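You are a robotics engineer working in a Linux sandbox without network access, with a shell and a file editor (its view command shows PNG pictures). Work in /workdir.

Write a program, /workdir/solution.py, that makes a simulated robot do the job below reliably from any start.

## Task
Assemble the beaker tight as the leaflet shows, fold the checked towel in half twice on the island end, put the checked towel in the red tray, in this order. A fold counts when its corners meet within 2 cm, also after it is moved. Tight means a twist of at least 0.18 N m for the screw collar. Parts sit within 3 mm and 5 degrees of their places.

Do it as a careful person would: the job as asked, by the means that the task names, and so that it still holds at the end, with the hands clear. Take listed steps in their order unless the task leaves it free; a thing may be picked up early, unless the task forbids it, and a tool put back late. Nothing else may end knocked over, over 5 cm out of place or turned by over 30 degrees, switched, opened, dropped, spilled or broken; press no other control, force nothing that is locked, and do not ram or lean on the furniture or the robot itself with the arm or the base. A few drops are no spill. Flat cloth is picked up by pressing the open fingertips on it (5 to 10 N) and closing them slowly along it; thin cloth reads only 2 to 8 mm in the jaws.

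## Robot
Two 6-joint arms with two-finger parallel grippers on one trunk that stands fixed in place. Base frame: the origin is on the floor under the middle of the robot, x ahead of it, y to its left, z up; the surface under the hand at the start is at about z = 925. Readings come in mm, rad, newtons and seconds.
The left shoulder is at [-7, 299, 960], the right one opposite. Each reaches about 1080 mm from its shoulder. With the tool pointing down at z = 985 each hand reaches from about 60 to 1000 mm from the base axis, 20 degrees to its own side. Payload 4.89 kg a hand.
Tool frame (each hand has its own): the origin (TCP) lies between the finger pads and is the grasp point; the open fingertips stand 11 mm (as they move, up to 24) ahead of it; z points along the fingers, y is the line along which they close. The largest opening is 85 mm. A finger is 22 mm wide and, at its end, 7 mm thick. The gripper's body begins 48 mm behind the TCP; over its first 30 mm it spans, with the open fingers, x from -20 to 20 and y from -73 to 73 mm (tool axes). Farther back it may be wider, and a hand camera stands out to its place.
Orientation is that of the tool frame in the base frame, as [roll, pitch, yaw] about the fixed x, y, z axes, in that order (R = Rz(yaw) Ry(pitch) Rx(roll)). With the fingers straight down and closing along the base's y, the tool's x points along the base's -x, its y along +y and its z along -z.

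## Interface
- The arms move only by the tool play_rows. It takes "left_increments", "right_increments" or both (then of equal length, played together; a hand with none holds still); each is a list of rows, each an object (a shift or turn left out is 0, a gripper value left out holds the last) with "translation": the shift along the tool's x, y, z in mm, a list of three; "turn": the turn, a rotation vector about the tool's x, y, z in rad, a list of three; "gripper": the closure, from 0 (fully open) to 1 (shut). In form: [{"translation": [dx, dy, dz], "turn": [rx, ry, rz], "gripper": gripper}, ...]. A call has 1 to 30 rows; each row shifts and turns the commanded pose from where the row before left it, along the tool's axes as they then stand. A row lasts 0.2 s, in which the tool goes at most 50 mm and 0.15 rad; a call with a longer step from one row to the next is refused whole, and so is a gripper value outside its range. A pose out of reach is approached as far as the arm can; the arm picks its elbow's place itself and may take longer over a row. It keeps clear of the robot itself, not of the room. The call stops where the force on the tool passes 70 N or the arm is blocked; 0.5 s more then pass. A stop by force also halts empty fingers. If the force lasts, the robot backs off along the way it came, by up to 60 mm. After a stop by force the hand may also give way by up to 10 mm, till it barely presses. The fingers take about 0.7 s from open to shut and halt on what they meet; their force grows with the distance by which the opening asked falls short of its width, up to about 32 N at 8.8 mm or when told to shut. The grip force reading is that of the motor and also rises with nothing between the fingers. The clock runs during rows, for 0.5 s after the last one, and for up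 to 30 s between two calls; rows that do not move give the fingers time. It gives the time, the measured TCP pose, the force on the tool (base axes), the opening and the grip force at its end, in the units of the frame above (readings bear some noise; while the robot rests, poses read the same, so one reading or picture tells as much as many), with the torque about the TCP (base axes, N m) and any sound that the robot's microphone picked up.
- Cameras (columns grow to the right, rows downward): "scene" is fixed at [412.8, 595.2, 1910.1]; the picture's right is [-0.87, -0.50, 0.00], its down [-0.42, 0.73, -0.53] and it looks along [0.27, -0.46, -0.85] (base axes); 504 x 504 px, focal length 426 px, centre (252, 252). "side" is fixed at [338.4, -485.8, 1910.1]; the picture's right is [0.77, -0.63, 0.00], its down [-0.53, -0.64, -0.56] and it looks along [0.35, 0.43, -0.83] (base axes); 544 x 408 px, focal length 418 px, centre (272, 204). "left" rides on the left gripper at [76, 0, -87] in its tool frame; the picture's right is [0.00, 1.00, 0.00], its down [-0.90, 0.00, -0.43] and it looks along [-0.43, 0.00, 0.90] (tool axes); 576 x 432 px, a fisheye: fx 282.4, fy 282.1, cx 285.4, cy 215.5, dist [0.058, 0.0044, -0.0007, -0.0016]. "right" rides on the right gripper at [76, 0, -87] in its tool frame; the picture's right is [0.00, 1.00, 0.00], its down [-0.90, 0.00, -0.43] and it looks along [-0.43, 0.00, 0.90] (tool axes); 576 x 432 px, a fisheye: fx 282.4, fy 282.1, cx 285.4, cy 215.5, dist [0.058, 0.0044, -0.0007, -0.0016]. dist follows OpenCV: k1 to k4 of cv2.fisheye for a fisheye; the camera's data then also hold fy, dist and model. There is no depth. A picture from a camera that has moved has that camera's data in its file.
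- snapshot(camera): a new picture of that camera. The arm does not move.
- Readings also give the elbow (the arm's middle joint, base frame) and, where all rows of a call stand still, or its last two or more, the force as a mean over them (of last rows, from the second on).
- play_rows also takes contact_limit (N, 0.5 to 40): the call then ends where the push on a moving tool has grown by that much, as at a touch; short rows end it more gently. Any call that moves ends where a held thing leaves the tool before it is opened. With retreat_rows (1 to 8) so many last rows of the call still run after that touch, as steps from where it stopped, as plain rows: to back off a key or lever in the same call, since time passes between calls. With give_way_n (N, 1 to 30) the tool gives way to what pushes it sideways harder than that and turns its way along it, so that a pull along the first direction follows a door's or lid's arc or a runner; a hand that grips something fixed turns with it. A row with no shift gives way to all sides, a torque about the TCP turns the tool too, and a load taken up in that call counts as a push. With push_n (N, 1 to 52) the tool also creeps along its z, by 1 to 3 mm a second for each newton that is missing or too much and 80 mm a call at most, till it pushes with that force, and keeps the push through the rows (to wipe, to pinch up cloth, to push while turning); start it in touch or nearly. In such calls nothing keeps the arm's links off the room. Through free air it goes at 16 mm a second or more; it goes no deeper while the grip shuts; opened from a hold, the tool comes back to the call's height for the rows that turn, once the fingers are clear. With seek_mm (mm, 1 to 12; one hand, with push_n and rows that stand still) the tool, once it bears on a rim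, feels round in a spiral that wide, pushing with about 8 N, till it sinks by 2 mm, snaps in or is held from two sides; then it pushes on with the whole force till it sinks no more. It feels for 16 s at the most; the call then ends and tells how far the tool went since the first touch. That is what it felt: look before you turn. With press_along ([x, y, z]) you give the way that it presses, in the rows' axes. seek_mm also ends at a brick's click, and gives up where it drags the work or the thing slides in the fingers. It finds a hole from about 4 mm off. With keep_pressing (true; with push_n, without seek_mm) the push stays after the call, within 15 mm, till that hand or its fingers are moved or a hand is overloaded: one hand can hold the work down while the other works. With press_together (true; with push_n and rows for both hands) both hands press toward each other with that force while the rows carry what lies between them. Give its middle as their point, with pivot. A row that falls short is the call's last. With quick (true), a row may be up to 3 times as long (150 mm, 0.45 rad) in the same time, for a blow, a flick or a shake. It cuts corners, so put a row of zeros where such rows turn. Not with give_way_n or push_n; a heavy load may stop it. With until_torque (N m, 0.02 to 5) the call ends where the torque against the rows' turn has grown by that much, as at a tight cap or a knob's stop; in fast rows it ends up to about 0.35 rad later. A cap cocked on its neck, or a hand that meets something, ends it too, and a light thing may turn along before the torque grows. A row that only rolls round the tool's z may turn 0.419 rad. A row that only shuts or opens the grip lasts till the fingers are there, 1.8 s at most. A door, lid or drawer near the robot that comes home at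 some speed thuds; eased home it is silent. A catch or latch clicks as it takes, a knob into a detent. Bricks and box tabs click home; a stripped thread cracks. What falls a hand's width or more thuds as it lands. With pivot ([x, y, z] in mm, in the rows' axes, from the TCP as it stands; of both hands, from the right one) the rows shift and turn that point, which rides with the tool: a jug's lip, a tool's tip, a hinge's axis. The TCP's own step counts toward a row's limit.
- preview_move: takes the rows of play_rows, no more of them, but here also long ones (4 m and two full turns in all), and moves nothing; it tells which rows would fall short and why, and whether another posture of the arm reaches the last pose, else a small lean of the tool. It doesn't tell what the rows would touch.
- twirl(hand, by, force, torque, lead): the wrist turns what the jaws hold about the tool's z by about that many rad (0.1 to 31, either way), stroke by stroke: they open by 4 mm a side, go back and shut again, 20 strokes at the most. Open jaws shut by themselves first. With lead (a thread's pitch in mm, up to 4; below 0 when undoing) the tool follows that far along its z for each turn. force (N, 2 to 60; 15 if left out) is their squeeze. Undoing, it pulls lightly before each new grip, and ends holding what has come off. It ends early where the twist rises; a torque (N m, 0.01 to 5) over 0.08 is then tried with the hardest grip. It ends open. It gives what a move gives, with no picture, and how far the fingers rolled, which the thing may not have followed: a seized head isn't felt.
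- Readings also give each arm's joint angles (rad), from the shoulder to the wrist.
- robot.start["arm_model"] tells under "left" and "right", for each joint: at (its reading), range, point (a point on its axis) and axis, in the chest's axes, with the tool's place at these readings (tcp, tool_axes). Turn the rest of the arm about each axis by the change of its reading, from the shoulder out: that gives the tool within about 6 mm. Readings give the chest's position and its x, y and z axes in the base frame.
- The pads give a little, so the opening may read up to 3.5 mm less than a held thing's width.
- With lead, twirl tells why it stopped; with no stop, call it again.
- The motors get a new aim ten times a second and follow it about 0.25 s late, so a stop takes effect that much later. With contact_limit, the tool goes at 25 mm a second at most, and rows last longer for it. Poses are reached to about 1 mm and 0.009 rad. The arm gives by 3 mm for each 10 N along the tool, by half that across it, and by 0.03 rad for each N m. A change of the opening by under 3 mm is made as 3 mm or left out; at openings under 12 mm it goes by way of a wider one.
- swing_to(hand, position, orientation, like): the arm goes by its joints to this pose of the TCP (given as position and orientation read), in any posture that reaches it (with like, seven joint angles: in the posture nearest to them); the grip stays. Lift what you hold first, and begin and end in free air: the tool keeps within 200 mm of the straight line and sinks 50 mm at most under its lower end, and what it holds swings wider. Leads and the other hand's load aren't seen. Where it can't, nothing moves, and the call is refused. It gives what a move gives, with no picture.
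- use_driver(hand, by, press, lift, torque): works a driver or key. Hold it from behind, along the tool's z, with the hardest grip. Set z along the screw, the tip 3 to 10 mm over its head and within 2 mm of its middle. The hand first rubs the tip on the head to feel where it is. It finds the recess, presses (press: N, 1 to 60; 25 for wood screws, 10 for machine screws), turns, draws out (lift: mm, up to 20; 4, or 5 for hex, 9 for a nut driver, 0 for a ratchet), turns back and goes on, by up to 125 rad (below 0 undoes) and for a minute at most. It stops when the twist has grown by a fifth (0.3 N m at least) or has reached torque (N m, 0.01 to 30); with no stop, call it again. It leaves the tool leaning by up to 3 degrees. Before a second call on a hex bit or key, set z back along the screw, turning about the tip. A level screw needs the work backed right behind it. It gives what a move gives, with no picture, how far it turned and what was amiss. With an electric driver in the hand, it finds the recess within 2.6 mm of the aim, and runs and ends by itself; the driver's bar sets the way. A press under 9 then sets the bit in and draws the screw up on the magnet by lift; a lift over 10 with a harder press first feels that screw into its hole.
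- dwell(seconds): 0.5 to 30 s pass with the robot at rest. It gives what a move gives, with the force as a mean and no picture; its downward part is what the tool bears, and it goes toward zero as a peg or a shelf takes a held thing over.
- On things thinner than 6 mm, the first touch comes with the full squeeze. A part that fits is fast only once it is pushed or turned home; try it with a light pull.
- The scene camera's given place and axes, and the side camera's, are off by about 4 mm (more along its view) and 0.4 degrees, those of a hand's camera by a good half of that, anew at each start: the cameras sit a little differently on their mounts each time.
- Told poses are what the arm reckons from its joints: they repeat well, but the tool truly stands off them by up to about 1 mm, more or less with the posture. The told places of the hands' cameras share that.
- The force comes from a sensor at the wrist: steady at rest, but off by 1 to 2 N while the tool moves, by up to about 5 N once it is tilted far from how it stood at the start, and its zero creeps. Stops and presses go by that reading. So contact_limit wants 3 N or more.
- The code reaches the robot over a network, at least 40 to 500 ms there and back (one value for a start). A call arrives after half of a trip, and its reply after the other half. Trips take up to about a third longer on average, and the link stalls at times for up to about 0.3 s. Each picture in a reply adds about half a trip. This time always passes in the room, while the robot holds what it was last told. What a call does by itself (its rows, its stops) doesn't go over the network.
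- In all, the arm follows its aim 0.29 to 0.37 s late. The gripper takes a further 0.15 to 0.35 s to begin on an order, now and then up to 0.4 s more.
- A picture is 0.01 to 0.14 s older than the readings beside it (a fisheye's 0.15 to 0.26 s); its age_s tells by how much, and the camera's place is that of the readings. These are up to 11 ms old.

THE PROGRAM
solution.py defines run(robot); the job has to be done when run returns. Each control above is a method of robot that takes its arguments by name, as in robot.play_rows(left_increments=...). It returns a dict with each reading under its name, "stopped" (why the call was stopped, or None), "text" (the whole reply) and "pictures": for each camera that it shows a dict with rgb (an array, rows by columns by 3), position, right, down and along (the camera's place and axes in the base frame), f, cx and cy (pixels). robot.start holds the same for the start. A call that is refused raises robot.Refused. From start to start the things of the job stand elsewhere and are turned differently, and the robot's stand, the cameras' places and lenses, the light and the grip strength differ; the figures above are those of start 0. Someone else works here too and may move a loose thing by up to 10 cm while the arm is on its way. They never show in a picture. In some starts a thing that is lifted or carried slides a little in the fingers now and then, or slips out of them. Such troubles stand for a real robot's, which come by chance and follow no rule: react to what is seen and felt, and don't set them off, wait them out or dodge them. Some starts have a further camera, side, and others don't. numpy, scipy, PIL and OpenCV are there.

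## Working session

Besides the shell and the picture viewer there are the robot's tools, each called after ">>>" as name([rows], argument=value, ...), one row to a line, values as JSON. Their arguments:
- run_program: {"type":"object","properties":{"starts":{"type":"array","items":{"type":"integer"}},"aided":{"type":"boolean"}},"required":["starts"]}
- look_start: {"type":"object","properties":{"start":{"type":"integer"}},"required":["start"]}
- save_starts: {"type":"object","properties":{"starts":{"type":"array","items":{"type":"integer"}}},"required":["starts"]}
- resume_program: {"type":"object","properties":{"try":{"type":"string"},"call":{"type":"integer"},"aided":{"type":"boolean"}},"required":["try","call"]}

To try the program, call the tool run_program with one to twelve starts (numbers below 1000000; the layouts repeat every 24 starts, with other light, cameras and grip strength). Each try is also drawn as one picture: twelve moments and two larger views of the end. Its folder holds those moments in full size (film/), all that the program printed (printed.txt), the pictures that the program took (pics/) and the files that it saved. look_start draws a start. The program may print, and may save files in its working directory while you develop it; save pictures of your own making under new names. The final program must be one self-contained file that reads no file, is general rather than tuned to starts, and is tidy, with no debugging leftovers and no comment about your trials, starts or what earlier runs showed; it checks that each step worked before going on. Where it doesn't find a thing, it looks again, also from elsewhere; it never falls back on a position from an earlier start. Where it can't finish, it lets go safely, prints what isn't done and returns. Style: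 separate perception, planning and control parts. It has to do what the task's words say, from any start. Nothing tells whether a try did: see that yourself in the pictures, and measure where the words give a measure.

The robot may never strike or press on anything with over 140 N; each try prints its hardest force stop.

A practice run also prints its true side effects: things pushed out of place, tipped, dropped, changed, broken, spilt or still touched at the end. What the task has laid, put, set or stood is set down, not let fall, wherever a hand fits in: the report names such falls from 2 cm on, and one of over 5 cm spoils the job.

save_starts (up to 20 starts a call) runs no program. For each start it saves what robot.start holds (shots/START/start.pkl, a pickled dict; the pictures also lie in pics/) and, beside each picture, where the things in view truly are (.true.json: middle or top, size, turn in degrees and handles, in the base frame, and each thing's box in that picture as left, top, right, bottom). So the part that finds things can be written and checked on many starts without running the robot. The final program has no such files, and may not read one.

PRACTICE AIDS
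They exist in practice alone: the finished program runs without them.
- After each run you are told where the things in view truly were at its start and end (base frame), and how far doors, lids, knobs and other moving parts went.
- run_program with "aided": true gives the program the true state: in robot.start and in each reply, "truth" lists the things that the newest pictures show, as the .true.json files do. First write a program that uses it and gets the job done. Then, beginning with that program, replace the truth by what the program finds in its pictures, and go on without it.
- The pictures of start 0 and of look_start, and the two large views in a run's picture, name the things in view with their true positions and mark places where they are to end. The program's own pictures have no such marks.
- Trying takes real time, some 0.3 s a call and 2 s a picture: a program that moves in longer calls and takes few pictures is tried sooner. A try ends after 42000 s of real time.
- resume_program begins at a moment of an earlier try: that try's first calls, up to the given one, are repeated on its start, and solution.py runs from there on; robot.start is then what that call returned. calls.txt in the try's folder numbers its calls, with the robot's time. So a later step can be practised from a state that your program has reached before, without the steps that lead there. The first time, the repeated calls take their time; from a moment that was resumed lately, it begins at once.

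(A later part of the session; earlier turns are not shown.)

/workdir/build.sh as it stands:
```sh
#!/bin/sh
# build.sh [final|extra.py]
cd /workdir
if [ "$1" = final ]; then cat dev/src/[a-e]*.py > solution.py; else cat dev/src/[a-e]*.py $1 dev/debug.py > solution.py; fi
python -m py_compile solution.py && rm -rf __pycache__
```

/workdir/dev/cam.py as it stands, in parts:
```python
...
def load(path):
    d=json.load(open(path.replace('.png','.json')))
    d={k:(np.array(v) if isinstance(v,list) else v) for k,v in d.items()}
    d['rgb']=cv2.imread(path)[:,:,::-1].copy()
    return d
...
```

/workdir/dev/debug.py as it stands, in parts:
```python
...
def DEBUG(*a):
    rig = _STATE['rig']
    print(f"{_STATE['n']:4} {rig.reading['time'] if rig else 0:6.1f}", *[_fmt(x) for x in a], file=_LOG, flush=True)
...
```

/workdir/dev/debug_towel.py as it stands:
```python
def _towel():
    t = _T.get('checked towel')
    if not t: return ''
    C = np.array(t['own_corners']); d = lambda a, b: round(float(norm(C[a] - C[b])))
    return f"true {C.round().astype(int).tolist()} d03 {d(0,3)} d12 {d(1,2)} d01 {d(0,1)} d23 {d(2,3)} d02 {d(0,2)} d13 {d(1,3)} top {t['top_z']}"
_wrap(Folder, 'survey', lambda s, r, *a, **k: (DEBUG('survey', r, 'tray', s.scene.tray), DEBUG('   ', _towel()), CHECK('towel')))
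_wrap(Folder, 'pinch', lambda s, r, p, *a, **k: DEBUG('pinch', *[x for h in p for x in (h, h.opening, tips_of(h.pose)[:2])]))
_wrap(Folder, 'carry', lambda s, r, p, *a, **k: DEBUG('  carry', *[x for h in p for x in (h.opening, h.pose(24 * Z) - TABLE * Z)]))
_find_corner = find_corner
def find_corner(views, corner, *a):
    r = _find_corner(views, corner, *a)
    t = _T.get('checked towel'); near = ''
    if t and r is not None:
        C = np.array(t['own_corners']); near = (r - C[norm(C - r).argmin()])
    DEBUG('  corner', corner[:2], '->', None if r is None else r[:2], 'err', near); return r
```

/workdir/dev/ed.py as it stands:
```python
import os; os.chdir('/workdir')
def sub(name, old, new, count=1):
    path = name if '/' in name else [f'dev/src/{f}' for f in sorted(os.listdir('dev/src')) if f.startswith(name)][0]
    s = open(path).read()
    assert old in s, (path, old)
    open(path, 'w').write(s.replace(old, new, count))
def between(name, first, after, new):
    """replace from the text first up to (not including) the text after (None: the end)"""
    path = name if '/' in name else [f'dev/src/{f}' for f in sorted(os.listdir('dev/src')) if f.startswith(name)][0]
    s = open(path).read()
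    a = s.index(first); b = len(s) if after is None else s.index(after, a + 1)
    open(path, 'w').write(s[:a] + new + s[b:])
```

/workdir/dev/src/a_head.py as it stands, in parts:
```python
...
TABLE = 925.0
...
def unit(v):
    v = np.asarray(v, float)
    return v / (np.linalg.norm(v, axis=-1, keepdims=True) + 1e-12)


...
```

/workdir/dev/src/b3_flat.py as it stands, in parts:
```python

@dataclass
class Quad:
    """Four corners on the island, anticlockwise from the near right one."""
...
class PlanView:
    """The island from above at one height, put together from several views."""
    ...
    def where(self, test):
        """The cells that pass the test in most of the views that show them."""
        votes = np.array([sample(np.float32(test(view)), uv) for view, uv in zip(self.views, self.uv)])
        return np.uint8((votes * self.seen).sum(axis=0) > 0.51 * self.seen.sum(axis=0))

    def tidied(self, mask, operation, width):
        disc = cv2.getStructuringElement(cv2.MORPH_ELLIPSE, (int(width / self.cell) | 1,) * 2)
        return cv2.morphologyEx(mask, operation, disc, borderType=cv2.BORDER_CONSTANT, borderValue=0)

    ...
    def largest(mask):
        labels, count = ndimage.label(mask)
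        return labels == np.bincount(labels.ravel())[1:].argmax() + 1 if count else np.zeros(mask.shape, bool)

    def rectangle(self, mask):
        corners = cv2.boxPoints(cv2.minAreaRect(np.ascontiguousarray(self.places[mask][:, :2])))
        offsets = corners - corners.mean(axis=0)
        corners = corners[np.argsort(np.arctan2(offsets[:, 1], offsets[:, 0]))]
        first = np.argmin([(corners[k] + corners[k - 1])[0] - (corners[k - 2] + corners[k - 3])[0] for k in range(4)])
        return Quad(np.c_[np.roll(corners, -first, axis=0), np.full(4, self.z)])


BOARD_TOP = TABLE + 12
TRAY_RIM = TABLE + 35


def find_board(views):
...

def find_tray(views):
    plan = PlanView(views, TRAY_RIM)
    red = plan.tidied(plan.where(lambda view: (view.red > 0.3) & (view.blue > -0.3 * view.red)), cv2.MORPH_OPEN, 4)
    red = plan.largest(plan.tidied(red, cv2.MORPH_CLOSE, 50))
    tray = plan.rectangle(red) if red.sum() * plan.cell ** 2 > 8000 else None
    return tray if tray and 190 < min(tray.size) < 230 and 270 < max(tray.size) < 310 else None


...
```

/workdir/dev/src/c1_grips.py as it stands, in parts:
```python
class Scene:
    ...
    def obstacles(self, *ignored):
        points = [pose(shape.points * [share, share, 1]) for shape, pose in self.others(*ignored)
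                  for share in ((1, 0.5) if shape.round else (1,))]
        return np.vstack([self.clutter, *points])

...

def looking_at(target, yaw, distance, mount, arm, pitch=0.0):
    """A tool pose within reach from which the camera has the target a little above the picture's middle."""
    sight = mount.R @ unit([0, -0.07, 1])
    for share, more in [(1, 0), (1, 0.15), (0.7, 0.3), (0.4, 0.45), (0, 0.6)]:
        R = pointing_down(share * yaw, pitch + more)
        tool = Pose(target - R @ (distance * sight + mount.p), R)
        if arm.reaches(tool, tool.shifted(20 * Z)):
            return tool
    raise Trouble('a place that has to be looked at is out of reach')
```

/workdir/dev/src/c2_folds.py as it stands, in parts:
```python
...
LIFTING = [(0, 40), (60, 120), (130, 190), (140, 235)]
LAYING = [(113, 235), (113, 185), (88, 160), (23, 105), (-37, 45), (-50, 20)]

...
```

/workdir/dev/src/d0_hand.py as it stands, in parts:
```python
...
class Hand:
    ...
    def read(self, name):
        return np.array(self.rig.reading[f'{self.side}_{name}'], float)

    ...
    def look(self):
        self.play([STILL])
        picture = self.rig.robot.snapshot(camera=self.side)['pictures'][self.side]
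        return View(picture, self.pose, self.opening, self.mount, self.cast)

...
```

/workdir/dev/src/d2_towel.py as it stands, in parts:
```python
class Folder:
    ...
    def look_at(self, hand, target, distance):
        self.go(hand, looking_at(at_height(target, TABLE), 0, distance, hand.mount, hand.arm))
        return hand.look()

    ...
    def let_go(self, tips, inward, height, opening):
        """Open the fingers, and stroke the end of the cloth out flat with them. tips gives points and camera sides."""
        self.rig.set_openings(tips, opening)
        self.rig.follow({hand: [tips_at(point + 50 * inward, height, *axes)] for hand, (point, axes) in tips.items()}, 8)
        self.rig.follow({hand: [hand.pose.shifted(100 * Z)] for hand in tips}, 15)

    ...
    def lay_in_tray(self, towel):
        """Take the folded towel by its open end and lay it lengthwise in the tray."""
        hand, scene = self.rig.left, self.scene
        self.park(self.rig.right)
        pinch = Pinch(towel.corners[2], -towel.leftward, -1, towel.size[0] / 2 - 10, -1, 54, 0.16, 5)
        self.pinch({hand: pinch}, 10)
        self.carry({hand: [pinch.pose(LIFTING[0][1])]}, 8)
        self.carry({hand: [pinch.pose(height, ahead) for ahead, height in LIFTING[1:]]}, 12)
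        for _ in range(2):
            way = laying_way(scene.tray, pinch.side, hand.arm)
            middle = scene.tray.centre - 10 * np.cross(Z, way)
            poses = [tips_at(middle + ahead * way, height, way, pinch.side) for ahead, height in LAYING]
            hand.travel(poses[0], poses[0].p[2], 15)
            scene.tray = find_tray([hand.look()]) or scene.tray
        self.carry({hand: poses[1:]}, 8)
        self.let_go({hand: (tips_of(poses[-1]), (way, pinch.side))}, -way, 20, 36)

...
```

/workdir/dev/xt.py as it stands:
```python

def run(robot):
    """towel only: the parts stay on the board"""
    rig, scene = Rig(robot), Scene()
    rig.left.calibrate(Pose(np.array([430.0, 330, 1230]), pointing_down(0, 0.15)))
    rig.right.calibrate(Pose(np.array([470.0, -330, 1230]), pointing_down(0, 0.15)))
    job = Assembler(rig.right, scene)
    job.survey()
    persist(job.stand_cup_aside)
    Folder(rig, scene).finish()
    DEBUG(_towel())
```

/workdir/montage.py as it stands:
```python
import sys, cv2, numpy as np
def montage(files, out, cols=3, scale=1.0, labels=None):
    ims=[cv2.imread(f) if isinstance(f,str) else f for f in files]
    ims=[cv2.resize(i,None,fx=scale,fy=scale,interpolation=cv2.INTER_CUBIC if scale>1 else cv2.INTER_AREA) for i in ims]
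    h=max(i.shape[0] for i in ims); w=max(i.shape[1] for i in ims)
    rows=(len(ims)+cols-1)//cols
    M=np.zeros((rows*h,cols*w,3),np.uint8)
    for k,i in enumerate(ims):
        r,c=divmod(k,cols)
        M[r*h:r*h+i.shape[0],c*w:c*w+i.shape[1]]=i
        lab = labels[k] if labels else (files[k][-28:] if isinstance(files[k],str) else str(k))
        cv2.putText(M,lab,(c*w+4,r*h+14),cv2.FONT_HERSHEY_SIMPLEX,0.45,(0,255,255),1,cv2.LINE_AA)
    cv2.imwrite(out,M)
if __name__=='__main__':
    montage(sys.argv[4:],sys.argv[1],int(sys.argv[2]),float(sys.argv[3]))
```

```bash
cd /workdir; cat > dev/pics.py <<'EOF'
"""pics.py run out cols scale n1 n2 ... : montage of the looks taken at these call numbers"""
import sys, glob, pickle
sys.path[:0]=['/workdir']
from montage import montage
def looks(run):
    V=pickle.load(open(f'/workdir/runs/{run}/views.pkl','rb')); F=sorted(glob.glob(f'/workdir/runs/{run}/pics/*_left.png')+glob.glob(f'/workdir/runs/{run}/pics/*_right.png'), key=lambda f:int(f.split('/')[-1].split('_')[0]))
    F=F[len(F)-len(V):]
    return {v['n']:(v,f) for v,f in zip(V,F)}
if __name__=='__main__':
    L=looks(sys.argv[1]); ns=[int(a) for a in sys.argv[5:]]
    if not ns: print([(n,v['side'][0]) for n,(v,f) in L.items()]); sys.exit()
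    montage([L[n][1] for n in ns],sys.argv[2],int(sys.argv[3]),float(sys.argv[4]),[str(n) for n in ns])
EOF
python dev/pics.py 025_start1 x 0 0; python dev/pics.py 025_start1 v/a.png 3 0.85 309 321 331 337 345 355 361 374 383
```

```text
[(293, 'r'), (296, 'l'), (299, 'r'), (302, 'l'), (309, 'r'), (311, 'l'), (319, 'r'), (321, 'l'), (328, 'r'), (331, 'l'), (337, 'l'), (345, 'l'), (352, 'r'), (355, 'l'), (361, 'l'), (370, 'l'), (373, 'l'), (381, 'l'), (383, 'l')]Traceback (most recent call last):
  File "/workdir/dev/pics.py", line 12, in <module>
    montage([L[n][1] for n in ns],sys.argv[2],int(sys.argv[3]),float(sys.argv[4]),[str(n) for n in ns])
             ~^^^
KeyError: 374
```

```bash
cd /workdir && python dev/pics.py 025_start1 v/a.png 3 0.85 309 321 328 337 345 355 361 373 383
```

```text
(no output)
```

View /workdir/v/a.png

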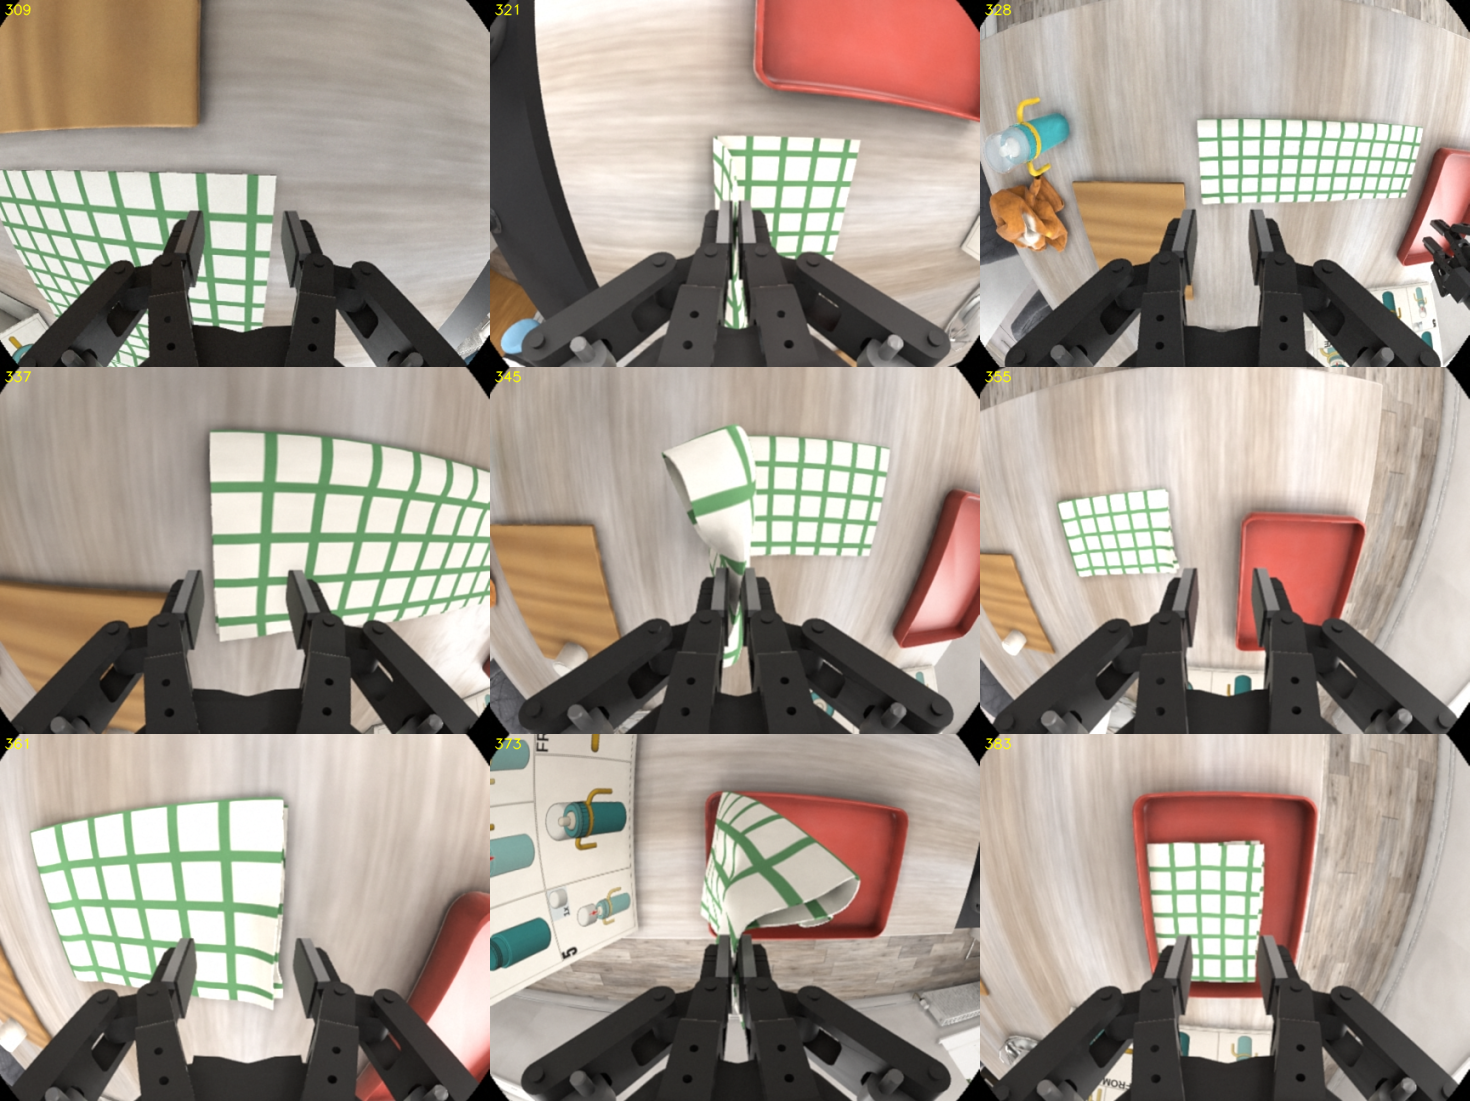

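```bash
cd /workdir && python - <<'EOF'
exec(open('/workdir/dev/ed.py').read())
between('c1', 'def looking_at', '    for share', '''def looking_at(target, yaw, distance, mount, arm, pitch=0.0, above=0.07):
    """A tool pose within reach from which the camera has the target by that angle above the picture's middle."""
    sight = mount.R @ unit([0, -np.tan(above), 1])
''')
between('b3', 'def find_tray', '@dataclass\nclass Cloth', '''def find_tray(views, way=None):
    """The tray's rim. Where a way along it is given, the end in that way may be hidden."""
    plan = PlanView(views, TRAY_RIM)
    red = plan.tidied(plan.where(lambda view: (view.red > 0.3) & (view.blue > -0.3 * view.red)), cv2.MORPH_OPEN, 4)
    red = plan.largest(plan.tidied(red, cv2.MORPH_CLOSE, 10))
    if red.sum() * plan.cell ** 2 < 8000:
        return None
    tray = plan.rectangle(red)
    if way is not None:
        axis = max((tray.forward, tray.leftward, -tray.forward, -tray.leftward), key=lambda axis: axis @ way)
        runs = tray.corners @ axis
        tray = Quad(tray.corners + np.outer((runs > runs.mean()) * (TRAY_SIZE[1] - np.ptp(runs)), axis))
    return tray if np.abs(np.sort(tray.size) - TRAY_SIZE).max() < 18 else None


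''')
sub('b3', 'TRAY_RIM = TABLE + 35\n', 'TRAY_RIM = TABLE + 35\nTRAY_SIZE = (214, 294)\n')
sub('c2', 'LAYING = [(113, 235), (113, 185), (88, 160), (23, 105), (-37, 45), (-50, 20)]', 'LAYING = [(100, 235), (100, 185), (75, 160), (10, 105), (-50, 45), (-63, 20)]')
sub('d2', "0, distance, hand.mount, hand.arm))", "0, distance, hand.mount, hand.arm, 0.2, 0.36))")
sub('d2', "scene.tray.centre - 10 * np.cross(Z, way)", "scene.tray.centre + 10 * np.cross(Z, way)")
sub('d2', "find_tray([hand.look()]) or", "find_tray([hand.look()], way) or")
sub('d2', "point + 50 * inward", "point + 46 * inward")
EOF
cat >> dev/debug_towel.py <<'EOF'
_find_tray = find_tray
def find_tray(*a):
    r = _find_tray(*a); t = _T.get('red tray')
    DEBUG('  tray', r and r.size, 'err', r and t and (r.centre - t['centre'])[:2]); return r
EOF
sed -i "s/DEBUG('survey', r, 'tray', s.scene.tray)/DEBUG('survey', r)/" dev/debug_towel.py
./build.sh dev/xt.py
```

```text
(no output)
```

>>> run_program(starts=[0,2,3,4,5,6,9,10], aided=true)

```text
start 0: the program ran to its end; ended at 272 s after 137 calls; force stops 0; side effects: none; picture: runs/026_start0/film.png
truly, at the start (base frame, mm): beaker cup middle [552.0, -256.0, 990.0], turned 13.0 degrees; handle ring middle [827.0, -219.0, 958.0], turned -179.0 degrees; spout middle [670.0, -317.0, 957.0], turned 119.0 degrees; screw collar middle [589.0, -374.0, 948.0], turned -77.0 degrees; spout cover middle [766.0, -387.0, 959.0], turned -73.0 degrees; checked towel middle [700.0, 63.0, 926.0], its own corners [[551.0, 267.0, 926.0], [550.0, -144.0, 926.0], [850.0, -144.0, 926.0], [848.0, 267.0, 926.0]], 100% lying open; island end top [640.0, -62.0, 925.0], turned -90.0 degrees; tray top [630.0, 393.0, 929.0], turned -87.0 degrees
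truly, at the end (base frame, mm): beaker cup middle [436.0, -402.0, 978.0], turned 13.0 degrees; handle ring middle [827.0, -219.0, 958.0], turned -179.0 degrees; spout middle [670.0, -317.0, 957.0], turned 119.0 degrees; screw collar middle [589.0, -374.0, 948.0], turned -77.0 degrees; spout cover middle [766.0, -387.0, 959.0], turned -73.0 degrees; checked towel middle [648.0, 381.0, 939.0], its own corners [[563.0, 455.0, 930.0], [542.0, 458.0, 930.0], [544.0, 456.0, 932.0], [710.0, 412.0, 931.0]], 25% lying open; island end top [640.0, -62.0, 925.0], turned -90.0 degrees; tray top [630.0, 393.0, 929.0], turned -87.0 degrees; red tray middle [630.0, 393.0, 942.0], turned -87.0 degrees; orange t-shirt middle [661.0, -539.0, 955.0], its own corners (two of the hem, then the upper outer ends) [[629.0, -550.0, 934.0], [655.0, -557.0, 926.0], [719.0, -625.0, 926.0], [634.0, -439.0, 927.0]], the middle of its top edge [705.0, -522.0, 927.0], 21% lying open; beaker leaflet middle [996.0, 318.0, 1058.0], turned -90.0 degrees

start 2: the program ran to its end; ended at 283 s after 138 calls; force stops 0; side effects: none; picture: runs/026_start2/film.png
truly, at the start (base frame, mm): beaker cup middle [589.0, -241.0, 990.0], turned 102.0 degrees; handle ring middle [820.0, -273.0, 958.0], turned 19.0 degrees; spout middle [700.0, -142.0, 957.0], turned 27.0 degrees; screw collar middle [556.0, -337.0, 944.0], turned 118.0 degrees; spout cover middle [672.0, -257.0, 959.0], turned 10.0 degrees; checked towel middle [676.0, 121.0, 926.0], its own corners [[536.0, 332.0, 926.0], [517.0, -79.0, 926.0], [817.0, -92.0, 926.0], [833.0, 319.0, 926.0]], 100% lying open; island end top [640.0, -12.0, 925.0], turned -90.0 degrees; tray top [672.0, 436.0, 929.0], turned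 -93.0 degrees; drying board middle [695.0, -224.0, 957.0], turned -85.0 degrees
truly, at the end (base frame, mm): beaker cup middle [427.0, -387.0, 978.0], turned 102.0 degrees; handle ring middle [820.0, -273.0, 958.0], turned 19.0 degrees; spout middle [700.0, -142.0, 957.0], turned 27.0 degrees; screw collar middle [556.0, -337.0, 944.0], turned 118.0 degrees; spout cover middle [672.0, -257.0, 959.0], turned 10.0 degrees; checked towel middle [686.0, 424.0, 939.0], its own corners [[607.0, 510.0, 930.0], [588.0, 513.0, 930.0], [589.0, 512.0, 935.0], [754.0, 421.0, 931.0]], 26% lying open; island end top [640.0, -12.0, 925.0], turned -90.0 degrees; tray top [672.0, 437.0, 929.0], turned -93.0 degrees; red tray middle [672.0, 437.0, 942.0], turned -93.0 degrees; beaker leaflet middle [982.0, 345.0, 1058.0], turned -88.0 degrees; orange t-shirt middle [661.0, -489.0, 955.0], its own corners (two of the hem, then the upper outer ends) [[629.0, -500.0, 934.0], [655.0, -507.0, 926.0], [719.0, -575.0, 926.0], [634.0, -389.0, 927.0]], the middle of its top edge [705.0, -472.0, 927.0], 21% lying open; island top drawer middle [705.0, 336.0, 764.0], slid to 0.0 (shut 0.0, open 428.0)
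truly, parts that move: island top drawer slides from 0 (shut) to 428 (open) mm: 0 at the start, 0 to 0 on the way, 0 at the end; island second drawer slides from 0 (shut) to 428 (open) mm: 0 at the start, 0 to 0 on the way, 0 at the end

start 3: the program ran to its end; ended at 248 s after 120 calls; force stops 0; side effects: du towel is still touched; picture: runs/026_start3/film.png
truly, at the start (base frame, mm): beaker cup middle [692.0, -198.0, 990.0], turned -141.0 degrees; handle ring middle [934.0, -303.0, 958.0], turned -25.0 degrees; spout middle [805.0, -150.0, 957.0], turned 168.0 degrees; screw collar middle [685.0, -284.0, 948.0], turned -92.0 degrees; spout cover middle [763.0, -283.0, 959.0], turned 178.0 degrees; checked towel middle [821.0, 110.0, 926.0], its own corners [[670.0, 313.0, 926.0], [673.0, -98.0, 926.0], [973.0, -95.0, 926.0], [967.0, 316.0, 926.0]], 100% lying open; island end top [740.0, -13.0, 925.0], turned -90.0 degrees; tray top [805.0, 442.0, 929.0], turned -91.0 degrees
truly, at the end (base frame, mm): beaker cup middle [524.0, -347.0, 978.0], turned -140.0 degrees; handle ring middle [934.0, -303.0, 958.0], turned -25.0 degrees; spout middle [805.0, -150.0, 957.0], turned 168.0 degrees; screw collar middle [685.0, -284.0, 948.0], turned -92.0 degrees; spout cover middle [763.0, -283.0, 959.0], turned 178.0 degrees; checked towel middle [701.0, 437.0, 1055.0], its own corners [[700.0, 362.0, 1155.0], [702.0, 370.0, 1180.0], [685.0, 375.0, 1185.0], [698.0, 425.0, 941.0]], 10% lying open; island end top [740.0, -13.0, 925.0], turned -90.0 degrees; tray top [805.0, 442.0, 929.0], turned -91.0 degrees; red tray middle [805.0, 442.0, 942.0], turned -91.0 degrees; island top drawer middle [805.0, 336.0, 764.0], slid to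 0.0 (shut 0.0, open 428.0)
truly, parts that move: island top drawer slides from 0 (shut) to 428 (open) mm: 0 at the start, 0 to 0 on the way, 0 at the end; island second drawer slides from 0 (shut) to 428 (open) mm: 0 at the start, 0 to 0 on the way, 0 at the end
<run_path>.Trouble: the tray is out of reach

start 4: the program ran to its end; ended at 353 s after 154 calls; force stops 0; side effects: none; picture: runs/026_start4/film.png
truly, at the start (base frame, mm): beaker cup middle [638.0, -254.0, 990.0], turned 75.0 degrees; handle ring middle [885.0, -362.0, 958.0], turned -5.0 degrees; spout middle [751.0, -206.0, 957.0], turned 46.0 degrees; screw collar middle [625.0, -342.0, 948.0], turned 136.0 degrees; spout cover middle [748.0, -347.0, 959.0], turned -147.0 degrees; checked towel middle [737.0, 69.0, 926.0], its own corners [[602.0, 284.0, 926.0], [573.0, -127.0, 926.0], [872.0, -148.0, 926.0], [899.0, 263.0, 926.0]], 100% lying open; island end top [690.0, -62.0, 925.0], turned -90.0 degrees; tray top [709.0, 400.0, 929.0], turned -98.0 degrees
truly, at the end (base frame, mm): beaker cup middle [486.0, -380.0, 978.0], turned 93.0 degrees; handle ring middle [885.0, -362.0, 958.0], turned -5.0 degrees; spout middle [751.0, -206.0, 957.0], turned 46.0 degrees; screw collar middle [625.0, -342.0, 948.0], turned 136.0 degrees; spout cover middle [748.0, -347.0, 959.0], turned -147.0 degrees; checked towel middle [720.0, 396.0, 933.0], its own corners [[642.0, 481.0, 931.0], [627.0, 476.0, 931.0], [629.0, 476.0, 940.0], [644.0, 482.0, 930.0]], 27% lying open; island end top [690.0, -62.0, 925.0], turned -90.0 degrees; tray top [709.0, 400.0, 929.0], turned -98.0 degrees; red tray middle [709.0, 400.0, 942.0], turned -98.0 degrees; beaker leaflet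 middle [1028.0, 285.0, 1058.0], turned -92.0 degrees; island top drawer middle [755.0, 286.0, 764.0], slid to 0.0 (shut 0.0, open 428.0); orange t-shirt middle [711.0, -539.0, 955.0], its own corners (two of the hem, then the upper outer ends) [[679.0, -550.0, 934.0], [705.0, -557.0, 926.0], [769.0, -625.0, 926.0], [684.0, -439.0, 927.0]], the middle of its top edge [755.0, -522.0, 927.0], 21% lying open
truly, parts that move: island top drawer slides from 0 (shut) to 428 (open) mm: 0 at the start, 0 to 0 on the way, 0 at the end; island second drawer slides from 0 (shut) to 428 (open) mm: 0 at the start, 0 to 0 on the way, 0 at the end

start 5: the program ran to its end; ended at 185 s after 91 calls; force stops 0; side effects: none; picture: runs/026_start5/film.png
truly, at the start (base frame, mm): beaker cup middle [600.0, -352.0, 990.0], turned 93.0 degrees; handle ring middle [904.0, -478.0, 958.0], turned -176.0 degrees; spout middle [759.0, -401.0, 957.0], turned -135.0 degrees; screw collar middle [612.0, -454.0, 948.0], turned 146.0 degrees; spout cover middle [733.0, -537.0, 959.0], turned 4.0 degrees; checked towel middle [779.0, -86.0, 926.0], its own corners [[618.0, 110.0, 926.0], [641.0, -301.0, 926.0], [940.0, -284.0, 926.0], [916.0, 127.0, 926.0]], 100% lying open; island end top [690.0, -212.0, 925.0], turned -90.0 degrees; tray top [720.0, 247.0, 929.0], turned -91.0 degrees
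truly, at the end (base frame, mm): beaker cup middle [488.0, -548.0, 978.0], turned 93.0 degrees; handle ring middle [904.0, -478.0, 958.0], turned -176.0 degrees; spout middle [759.0, -401.0, 957.0], turned -135.0 degrees; screw collar middle [612.0, -454.0, 948.0], turned 146.0 degrees; spout cover middle [733.0, -537.0, 959.0], turned 4.0 degrees; checked towel middle [577.0, -99.0, 927.0], its own corners [[632.0, 113.0, 928.0], [659.0, -301.0, 933.0], [658.0, -301.0, 926.0], [632.0, 112.0, 926.0]], 51% lying open; island end top [690.0, -212.0, 925.0], turned -90.0 degrees; tray top [720.0, 247.0, 929.0], turned -91.0 degrees; drying board middle [750.0, -433.0, 957.0], turned -90.0 degrees; orange t-shirt middle [711.0, -689.0, 955.0], its own corners (two of the hem, then the upper outer ends) [[679.0, -700.0, 934.0], [705.0, -707.0, 926.0], [769.0, -775.0, 926.0], [684.0, -589.0, 927.0]], the middle of its top edge [755.0, -672.0, 927.0], 21% lying open
truly, parts that move: island top drawer slides from 0 (shut) to 428 (open) mm: 0 at the start, 0 to 0 on the way, 0 at the end; island second drawer slides from 0 (shut) to 428 (open) mm: 0 at the start, 0 to 0 on the way, 0 at the end
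<run_path>.Trouble: the towel has left the fingers

start 6: the program ran to its end; ended at 281 s after 138 calls; force stops 0; side effects: none; picture: runs/026_start6/film.png
truly, at the start (base frame, mm): beaker cup middle [556.0, -352.0, 990.0], turned 47.0 degrees; handle ring middle [859.0, -332.0, 958.0], turned 60.0 degrees; spout middle [725.0, -323.0, 957.0], turned -177.0 degrees; screw collar middle [575.0, -513.0, 948.0], turned -137.0 degrees; spout cover middle [739.0, -499.0, 959.0], turned -88.0 degrees; checked towel middle [700.0, -87.0, 926.0], its own corners [[551.0, 118.0, 926.0], [550.0, -294.0, 926.0], [850.0, -294.0, 926.0], [848.0, 117.0, 926.0]], 100% lying open; island end top [640.0, -212.0, 925.0], turned -90.0 degrees; tray top [694.0, 249.0, 929.0], turned -97.0 degrees; drying board middle [708.0, -422.0, 957.0], turned -90.0 degrees; orange t-shirt middle [661.0, -689.0, 955.0], its own corners (two of the hem, then the upper outer ends) [[629.0, -700.0, 934.0], [655.0, -707.0, 926.0], [719.0, -775.0, 926.0], [634.0, -589.0, 927.0]], the middle of its top edge [705.0, -672.0, 927.0], 21% lying open
truly, at the end (base frame, mm): beaker cup middle [427.0, -538.0, 978.0], turned 47.0 degrees; handle ring middle [859.0, -332.0, 958.0], turned 60.0 degrees; spout middle [725.0, -323.0, 957.0], turned -177.0 degrees; screw collar middle [575.0, -513.0, 948.0], turned -137.0 degrees; spout cover middle [739.0, -499.0, 959.0], turned -88.0 degrees; checked towel middle [705.0, 248.0, 933.0], its own corners [[620.0, 327.0, 932.0], [612.0, 327.0, 932.0], [612.0, 327.0, 933.0], [621.0, 327.0, 930.0]], 27% lying open; island end top [640.0, -212.0, 925.0], turned -90.0 degrees; tray top [694.0, 249.0, 929.0], turned -97.0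 degrees; red tray middle [694.0, 249.0, 942.0], turned -97.0 degrees; beaker leaflet middle [1016.0, 152.0, 1058.0], turned -92.0 degrees; island top drawer middle [705.0, 136.0, 764.0], slid to 0.0 (shut 0.0, open 428.0); drying board middle [708.0, -422.0, 957.0], turned -90.0 degrees
truly, parts that move: island top drawer slides from 0 (shut) to 428 (open) mm: 0 at the start, 0 to 0 on the way, 0 at the end; island second drawer slides from 0 (shut) to 428 (open) mm: 0 at the start, 0 to 0 on the way, 0 at the end

start 9: the program ran to its end; ended at 283 s after 138 calls; force stops 0; side effects: none; picture: runs/026_start9/film.png
truly, at the start (base frame, mm): beaker cup middle [603.0, -184.0, 990.0], turned 162.0 degrees; handle ring middle [796.0, -356.0, 949.0], turned 12.0 degrees; spout middle [603.0, -383.0, 957.0], turned -59.0 degrees; screw collar middle [596.0, -299.0, 948.0], turned -18.0 degrees; spout cover middle [807.0, -214.0, 959.0], turned -42.0 degrees; checked towel middle [696.0, 77.0, 926.0], its own corners [[550.0, 284.0, 926.0], [543.0, -128.0, 926.0], [843.0, -132.0, 926.0], [847.0, 279.0, 926.0]], 100% lying open; island end top [640.0, -62.0, 925.0], turned -90.0 degrees; tray top [675.0, 408.0, 929.0], turned -96.0 degrees
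truly, at the end (base frame, mm): beaker cup middle [413.0, -393.0, 978.0], turned 162.0 degrees; handle ring middle [796.0, -356.0, 949.0], turned 12.0 degrees; spout middle [603.0, -383.0, 957.0], turned -59.0 degrees; screw collar middle [596.0, -299.0, 948.0], turned -18.0 degrees; spout cover middle [807.0, -214.0, 959.0], turned -42.0 degrees; checked towel middle [692.0, 394.0, 941.0], its own corners [[617.0, 482.0, 930.0], [593.0, 482.0, 930.0], [596.0, 484.0, 934.0], [736.0, 405.0, 931.0]], 25% lying open; island end top [640.0, -62.0, 925.0], turned -90.0 degrees; tray top [675.0, 408.0, 929.0], turned -96.0 degrees; red tray middle [675.0, 408.0, 942.0], turned -96.0 degrees; beaker leaflet middle [960.0, 278.0, 1058.0], turned -88.0 degrees; orange t-shirt middle [661.0, -539.0, 955.0], its own corners (two of the hem, then the upper outer ends) [[629.0, -550.0, 934.0], [655.0, -557.0, 926.0], [719.0, -625.0, 926.0], [634.0, -439.0, 927.0]], the middle of its top edge [705.0, -522.0, 927.0], 21% lying open; island top drawer middle [705.0, 286.0, 764.0], slid to 0.0 (shut 0.0, open 428.0); drying board middle [679.0, -277.0, 957.0], turned -91.0 degrees
truly, parts that move: island top drawer slides from 0 (shut) to 428 (open) mm: 0 at the start, 0 to 0 on the way, 0 at the end; island second drawer slides from 0 (shut) to 428 (open) mm: 0 at the start, 0 to 0 on the way, 0 at the end

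start 10: the program ran to its end; ended at 264 s after 134 calls; force stops 0; side effects: none; picture: runs/026_start10/film.png
truly, at the start (base frame, mm): beaker cup middle [734.0, -408.0, 990.0], turned 115.0 degrees; handle ring middle [908.0, -355.0, 958.0], turned -156.0 degrees; spout middle [750.0, -325.0, 957.0], turned -4.0 degrees; screw collar middle [612.0, -415.0, 948.0], turned 87.0 degrees; spout cover middle [582.0, -520.0, 955.0], turned -68.0 degrees; checked towel middle [750.0, -87.0, 926.0], its own corners [[601.0, 117.0, 926.0], [600.0, -294.0, 926.0], [900.0, -294.0, 926.0], [898.0, 117.0, 926.0]], 100% lying open; island end top [690.0, -212.0, 925.0], turned -90.0 degrees; tray top [623.0, 261.0, 929.0], turned -86.0 degrees; drying board middle [750.0, -433.0, 957.0], turned -90.0 degrees; orange t-shirt middle [711.0, -689.0, 955.0], its own corners (two of the hem, then the upper outer ends) [[679.0, -700.0, 934.0], [705.0, -707.0, 926.0], [769.0, -775.0, 926.0], [684.0, -589.0, 927.0]], the middle of its top edge [755.0, -672.0, 927.0], 21% lying open; red tray middle [623.0, 261.0, 942.0], turned -86.0 degrees
truly, at the end (base frame, mm): beaker cup middle [471.0, -610.0, 978.0], turned 115.0 degrees; handle ring middle [908.0, -355.0, 958.0], turned -156.0 degrees; spout middle [750.0, -325.0, 957.0], turned -4.0 degrees; screw collar middle [612.0, -415.0, 948.0], turned 87.0 degrees; spout cover middle [582.0, -520.0, 955.0], turned -68.0 degrees; checked towel middle [638.0, 257.0, 933.0], its own corners [[541.0, 321.0, 931.0], [528.0, 315.0, 932.0], [530.0, 318.0, 939.0], [543.0, 323.0, 930.0]], 26% lying open; island end top [690.0, -212.0, 925.0], turned -90.0 degrees; tray top [623.0, 261.0, 929.0], turned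 -86.0 degrees; red tray middle [623.0, 261.0, 942.0], turned -86.0 degrees; beaker leaflet middle [1013.0, 168.0, 1058.0], turned -91.0 degrees; island top drawer middle [755.0, 136.0, 764.0], slid to 0.0 (shut 0.0, open 428.0)
truly, parts that move: island top drawer slides from 0 (shut) to 428 (open) mm: 0 at the start, 0 to 0 on the way, 0 at the end; island second drawer slides from 0 (shut) to 428 (open) mm: 0 at the start, 0 to 0 on the way, 0 at the end
```

```bash
cd /workdir; for s in 0 2 3 4 5 6 9 10; do echo "== $s"; grep -E "true|pinch|TROUBLE|!!|survey \[" runs/026_start$s/log.txt | grep -v truetilt | tail -n +4 | sed -e 's/survey \[\[.*\]\] size/size/' | cut -c1-5,12-175; done
```

```text
== 0
  86  size [148.2 419.4] fill 0.99 stray 0 whole True
  86      true [[594, 270, 932], [598, -142, 938], [598, -146, 926], [597, 271, 926]] d03 7 d12 13 d01 412 d23 417 d02 416 d13 413 top 938.0
  95  pinch left 7.50 [ 535.7 -125.9]
 110  size [145.5 211. ] fill 0.97 stray 0 whole True
 110      true [[596, 204, 928], [593, 206, 929], [590, 202, 936], [598, 205, 926]] d03 3 d12 9 d01 4 d23 13 d02 10 d13 6 top 945.0
 119  pinch left 5.70 [537.6 183.2]
 137  true [[563, 455, 930], [542, 458, 930], [544, 456, 932], [710, 412, 931]] d03 153 d12 3 d01 21 d23 172 d02 19 d13 174 top 955.0
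== 2
  70  pinch right 2.70 [538.7 -62.3] left 2.30 [553.2 302.6]
  87  size [146.8 415.6] fill 0.99 stray 0 whole True
  87      true [[611, 328, 941], [607, -78, 931], [602, -82, 926], [613, 329, 926]] d03 15 d12 8 d01 406 d23 411 d02 410 d13 407 top 941.0
  96  pinch left 6.70 [543.  -61.3]
 111  size [147.9 210.3] fill 0.97 stray 0 whole True
 111      true [[608, 269, 931], [606, 281, 932], [601, 277, 938], [611, 265, 926]] d03 7 d12 9 d01 12 d23 20 d02 13 d13 18 top 944.0
 120  pinch left 6.70 [546.1 259.3]
 138  true [[607, 510, 930], [588, 513, 930], [589, 512, 935], [754, 421, 931]] d03 172 d12 5 d01 19 d23 188 d02 19 d13 190 top 956.0
== 3
  82  size [148.  418.3] fill 0.99 stray 0 whole True
  82      true [[686, 315, 931], [691, -100, 939], [692, -104, 926], [685, 314, 926]] d03 5 d12 14 d01 415 d23 418 d02 419 d13 414 top 939.0
  91  pinch left 5.90 [631.8 -83.3]
 106  size [142.8 207.1] fill 0.97 stray 0 whole True
 106      true [[689, 249, 928], [680, 253, 928], [679, 247, 939], [688, 248, 926]] d03 2 d12 13 d01 10 d23 16 d02 15 d13 10 top 942.0
 115  pinch left 5.30 [628.4 227. ]
    waying_way(scene.tray, pinch.side, hand.arm)
== 4
  86  pinch right 2.70 [ 594.5 -111.2] left 10.80 [620.6 265.6]
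 103  size [144.6 415.4] fill 0.99 stray 0 whole True
 103      true [[695, 275, 928], [662, -136, 940], [662, -141, 926], [694, 275, 926]] d03 2 d12 15 d01 412 d23 417 d02 417 d13 412 top 940.0
 112  pinch left 6.00 [ 603.9 -115.4]
 127  size [144.2 209.5] fill 0.97 stray 0 whole True
 127      true [[691, 210, 928], [684, 217, 928], [681, 212, 940], [690, 210, 926]] d03 2 d12 13 d01 10 d23 17 d02 16 d13 9 top 943.0
 136  pinch left 6.90 [627.6 195.6]
 154  true [[642, 481, 931], [627, 476, 931], [629, 476, 940], [644, 482, 930]] d03 2 d12 9 d01 16 d23 19 d02 17 d13 18 top 950.0
== 5
  81  size [147.7 417.4] fill 1.00 stray 0 whole True
  81      true [[632, 113, 928], [660, -300, 937], [660, -304, 926], [632, 112, 926]] d03 2 d12 12 d01 414 d23 417 d02 418 d13 413 top 937.0
  90  pinch right 0.00 [ 598.  -288.3]
  91    !! stopped in row 4 (right hand): the held thing left the tool; the commanded pose is now the
  91  TROUBLE in carry the towel has left the fingers
    srry({hand: [pinch.pose(low + 6, -10)] for hand, pinch in pinches.items()}, 8)
== 6
  86  size [148.2 417.6] fill 0.99 stray 0 whole True
  86      true [[604, 119, 928], [602, -296, 932], [602, -297, 926], [602, 120, 926]] d03 3 d12 6 d01 415 d23 417 d02 416 d13 416 top 932.0
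  95  pinch right 7.20 [ 534.7 -276.8]
 110  size [148.5 208. ] fill 0.97 stray 0 whole True
 110      true [[603, 53, 928], [600, 56, 928], [600, 51, 931], [601, 53, 926]] d03 3 d12 6 d01 4 d23 5 d02 5 d13 4 top 943.0
 119  pinch left 7.50 [542.4  33.4]
 138  true [[620, 327, 932], [612, 327, 932], [612, 327, 933], [621, 327, 930]] d03 2 d12 1 d01 8 d23 9 d02 8 d13 9 top 949.0
== 9
  86  size [148.3 418.2] fill 0.99 stray 0 whole True
  86      true [[605, 285, 931], [597, -129, 938], [599, -132, 926], [604, 285, 926]] d03 5 d12 13 d01 414 d23 417 d02 417 d13 414 top 938.0
  95  pinch left 6.80 [ 536.3 -110.8]
 110  size [146.6 209.4] fill 0.97 stray 0 whole True
 110      true [[605, 219, 928], [598, 222, 932], [598, 216, 945], [604, 219, 926]] d03 2 d12 14 d01 9 d23 20 d02 19 d13 9 top 945.0
 119  pinch left 7.20 [542.6 199.2]
 138  true [[617, 482, 930], [593, 482, 930], [596, 484, 934], [736, 405, 931]] d03 142 d12 5 d01 24 d23 161 d02 21 d13 162 top 963.0
== 10
  82  size [148.6 417.6] fill 1.00 stray 0 whole True
  82      true [[640, 119, 928], [638, -296, 940], [642, -300, 926], [640, 119, 926]] d03 2 d12 15 d01 415 d23 419 d02 419 d13 415 top 940.0
  91  pinch right 6.30 [ 577.6 -279.6]
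 106  size [142.6 207.1] fill 0.96 stray 0 whole True
 106      true [[643, 51, 928], [635, 58, 929], [638, 51, 940], [643, 51, 926]] d03 2 d12 13 d01 11 d23 15 d02 13 d13 11 top 943.0
 115  pinch left 6.90 [585.   31.6]
 134  true [[541, 321, 931], [528, 315, 932], [530, 318, 939], [543, 323, 930]] d03 3 d12 8 d01 14 d23 17 d02 14 d13 17 top 949.0
```

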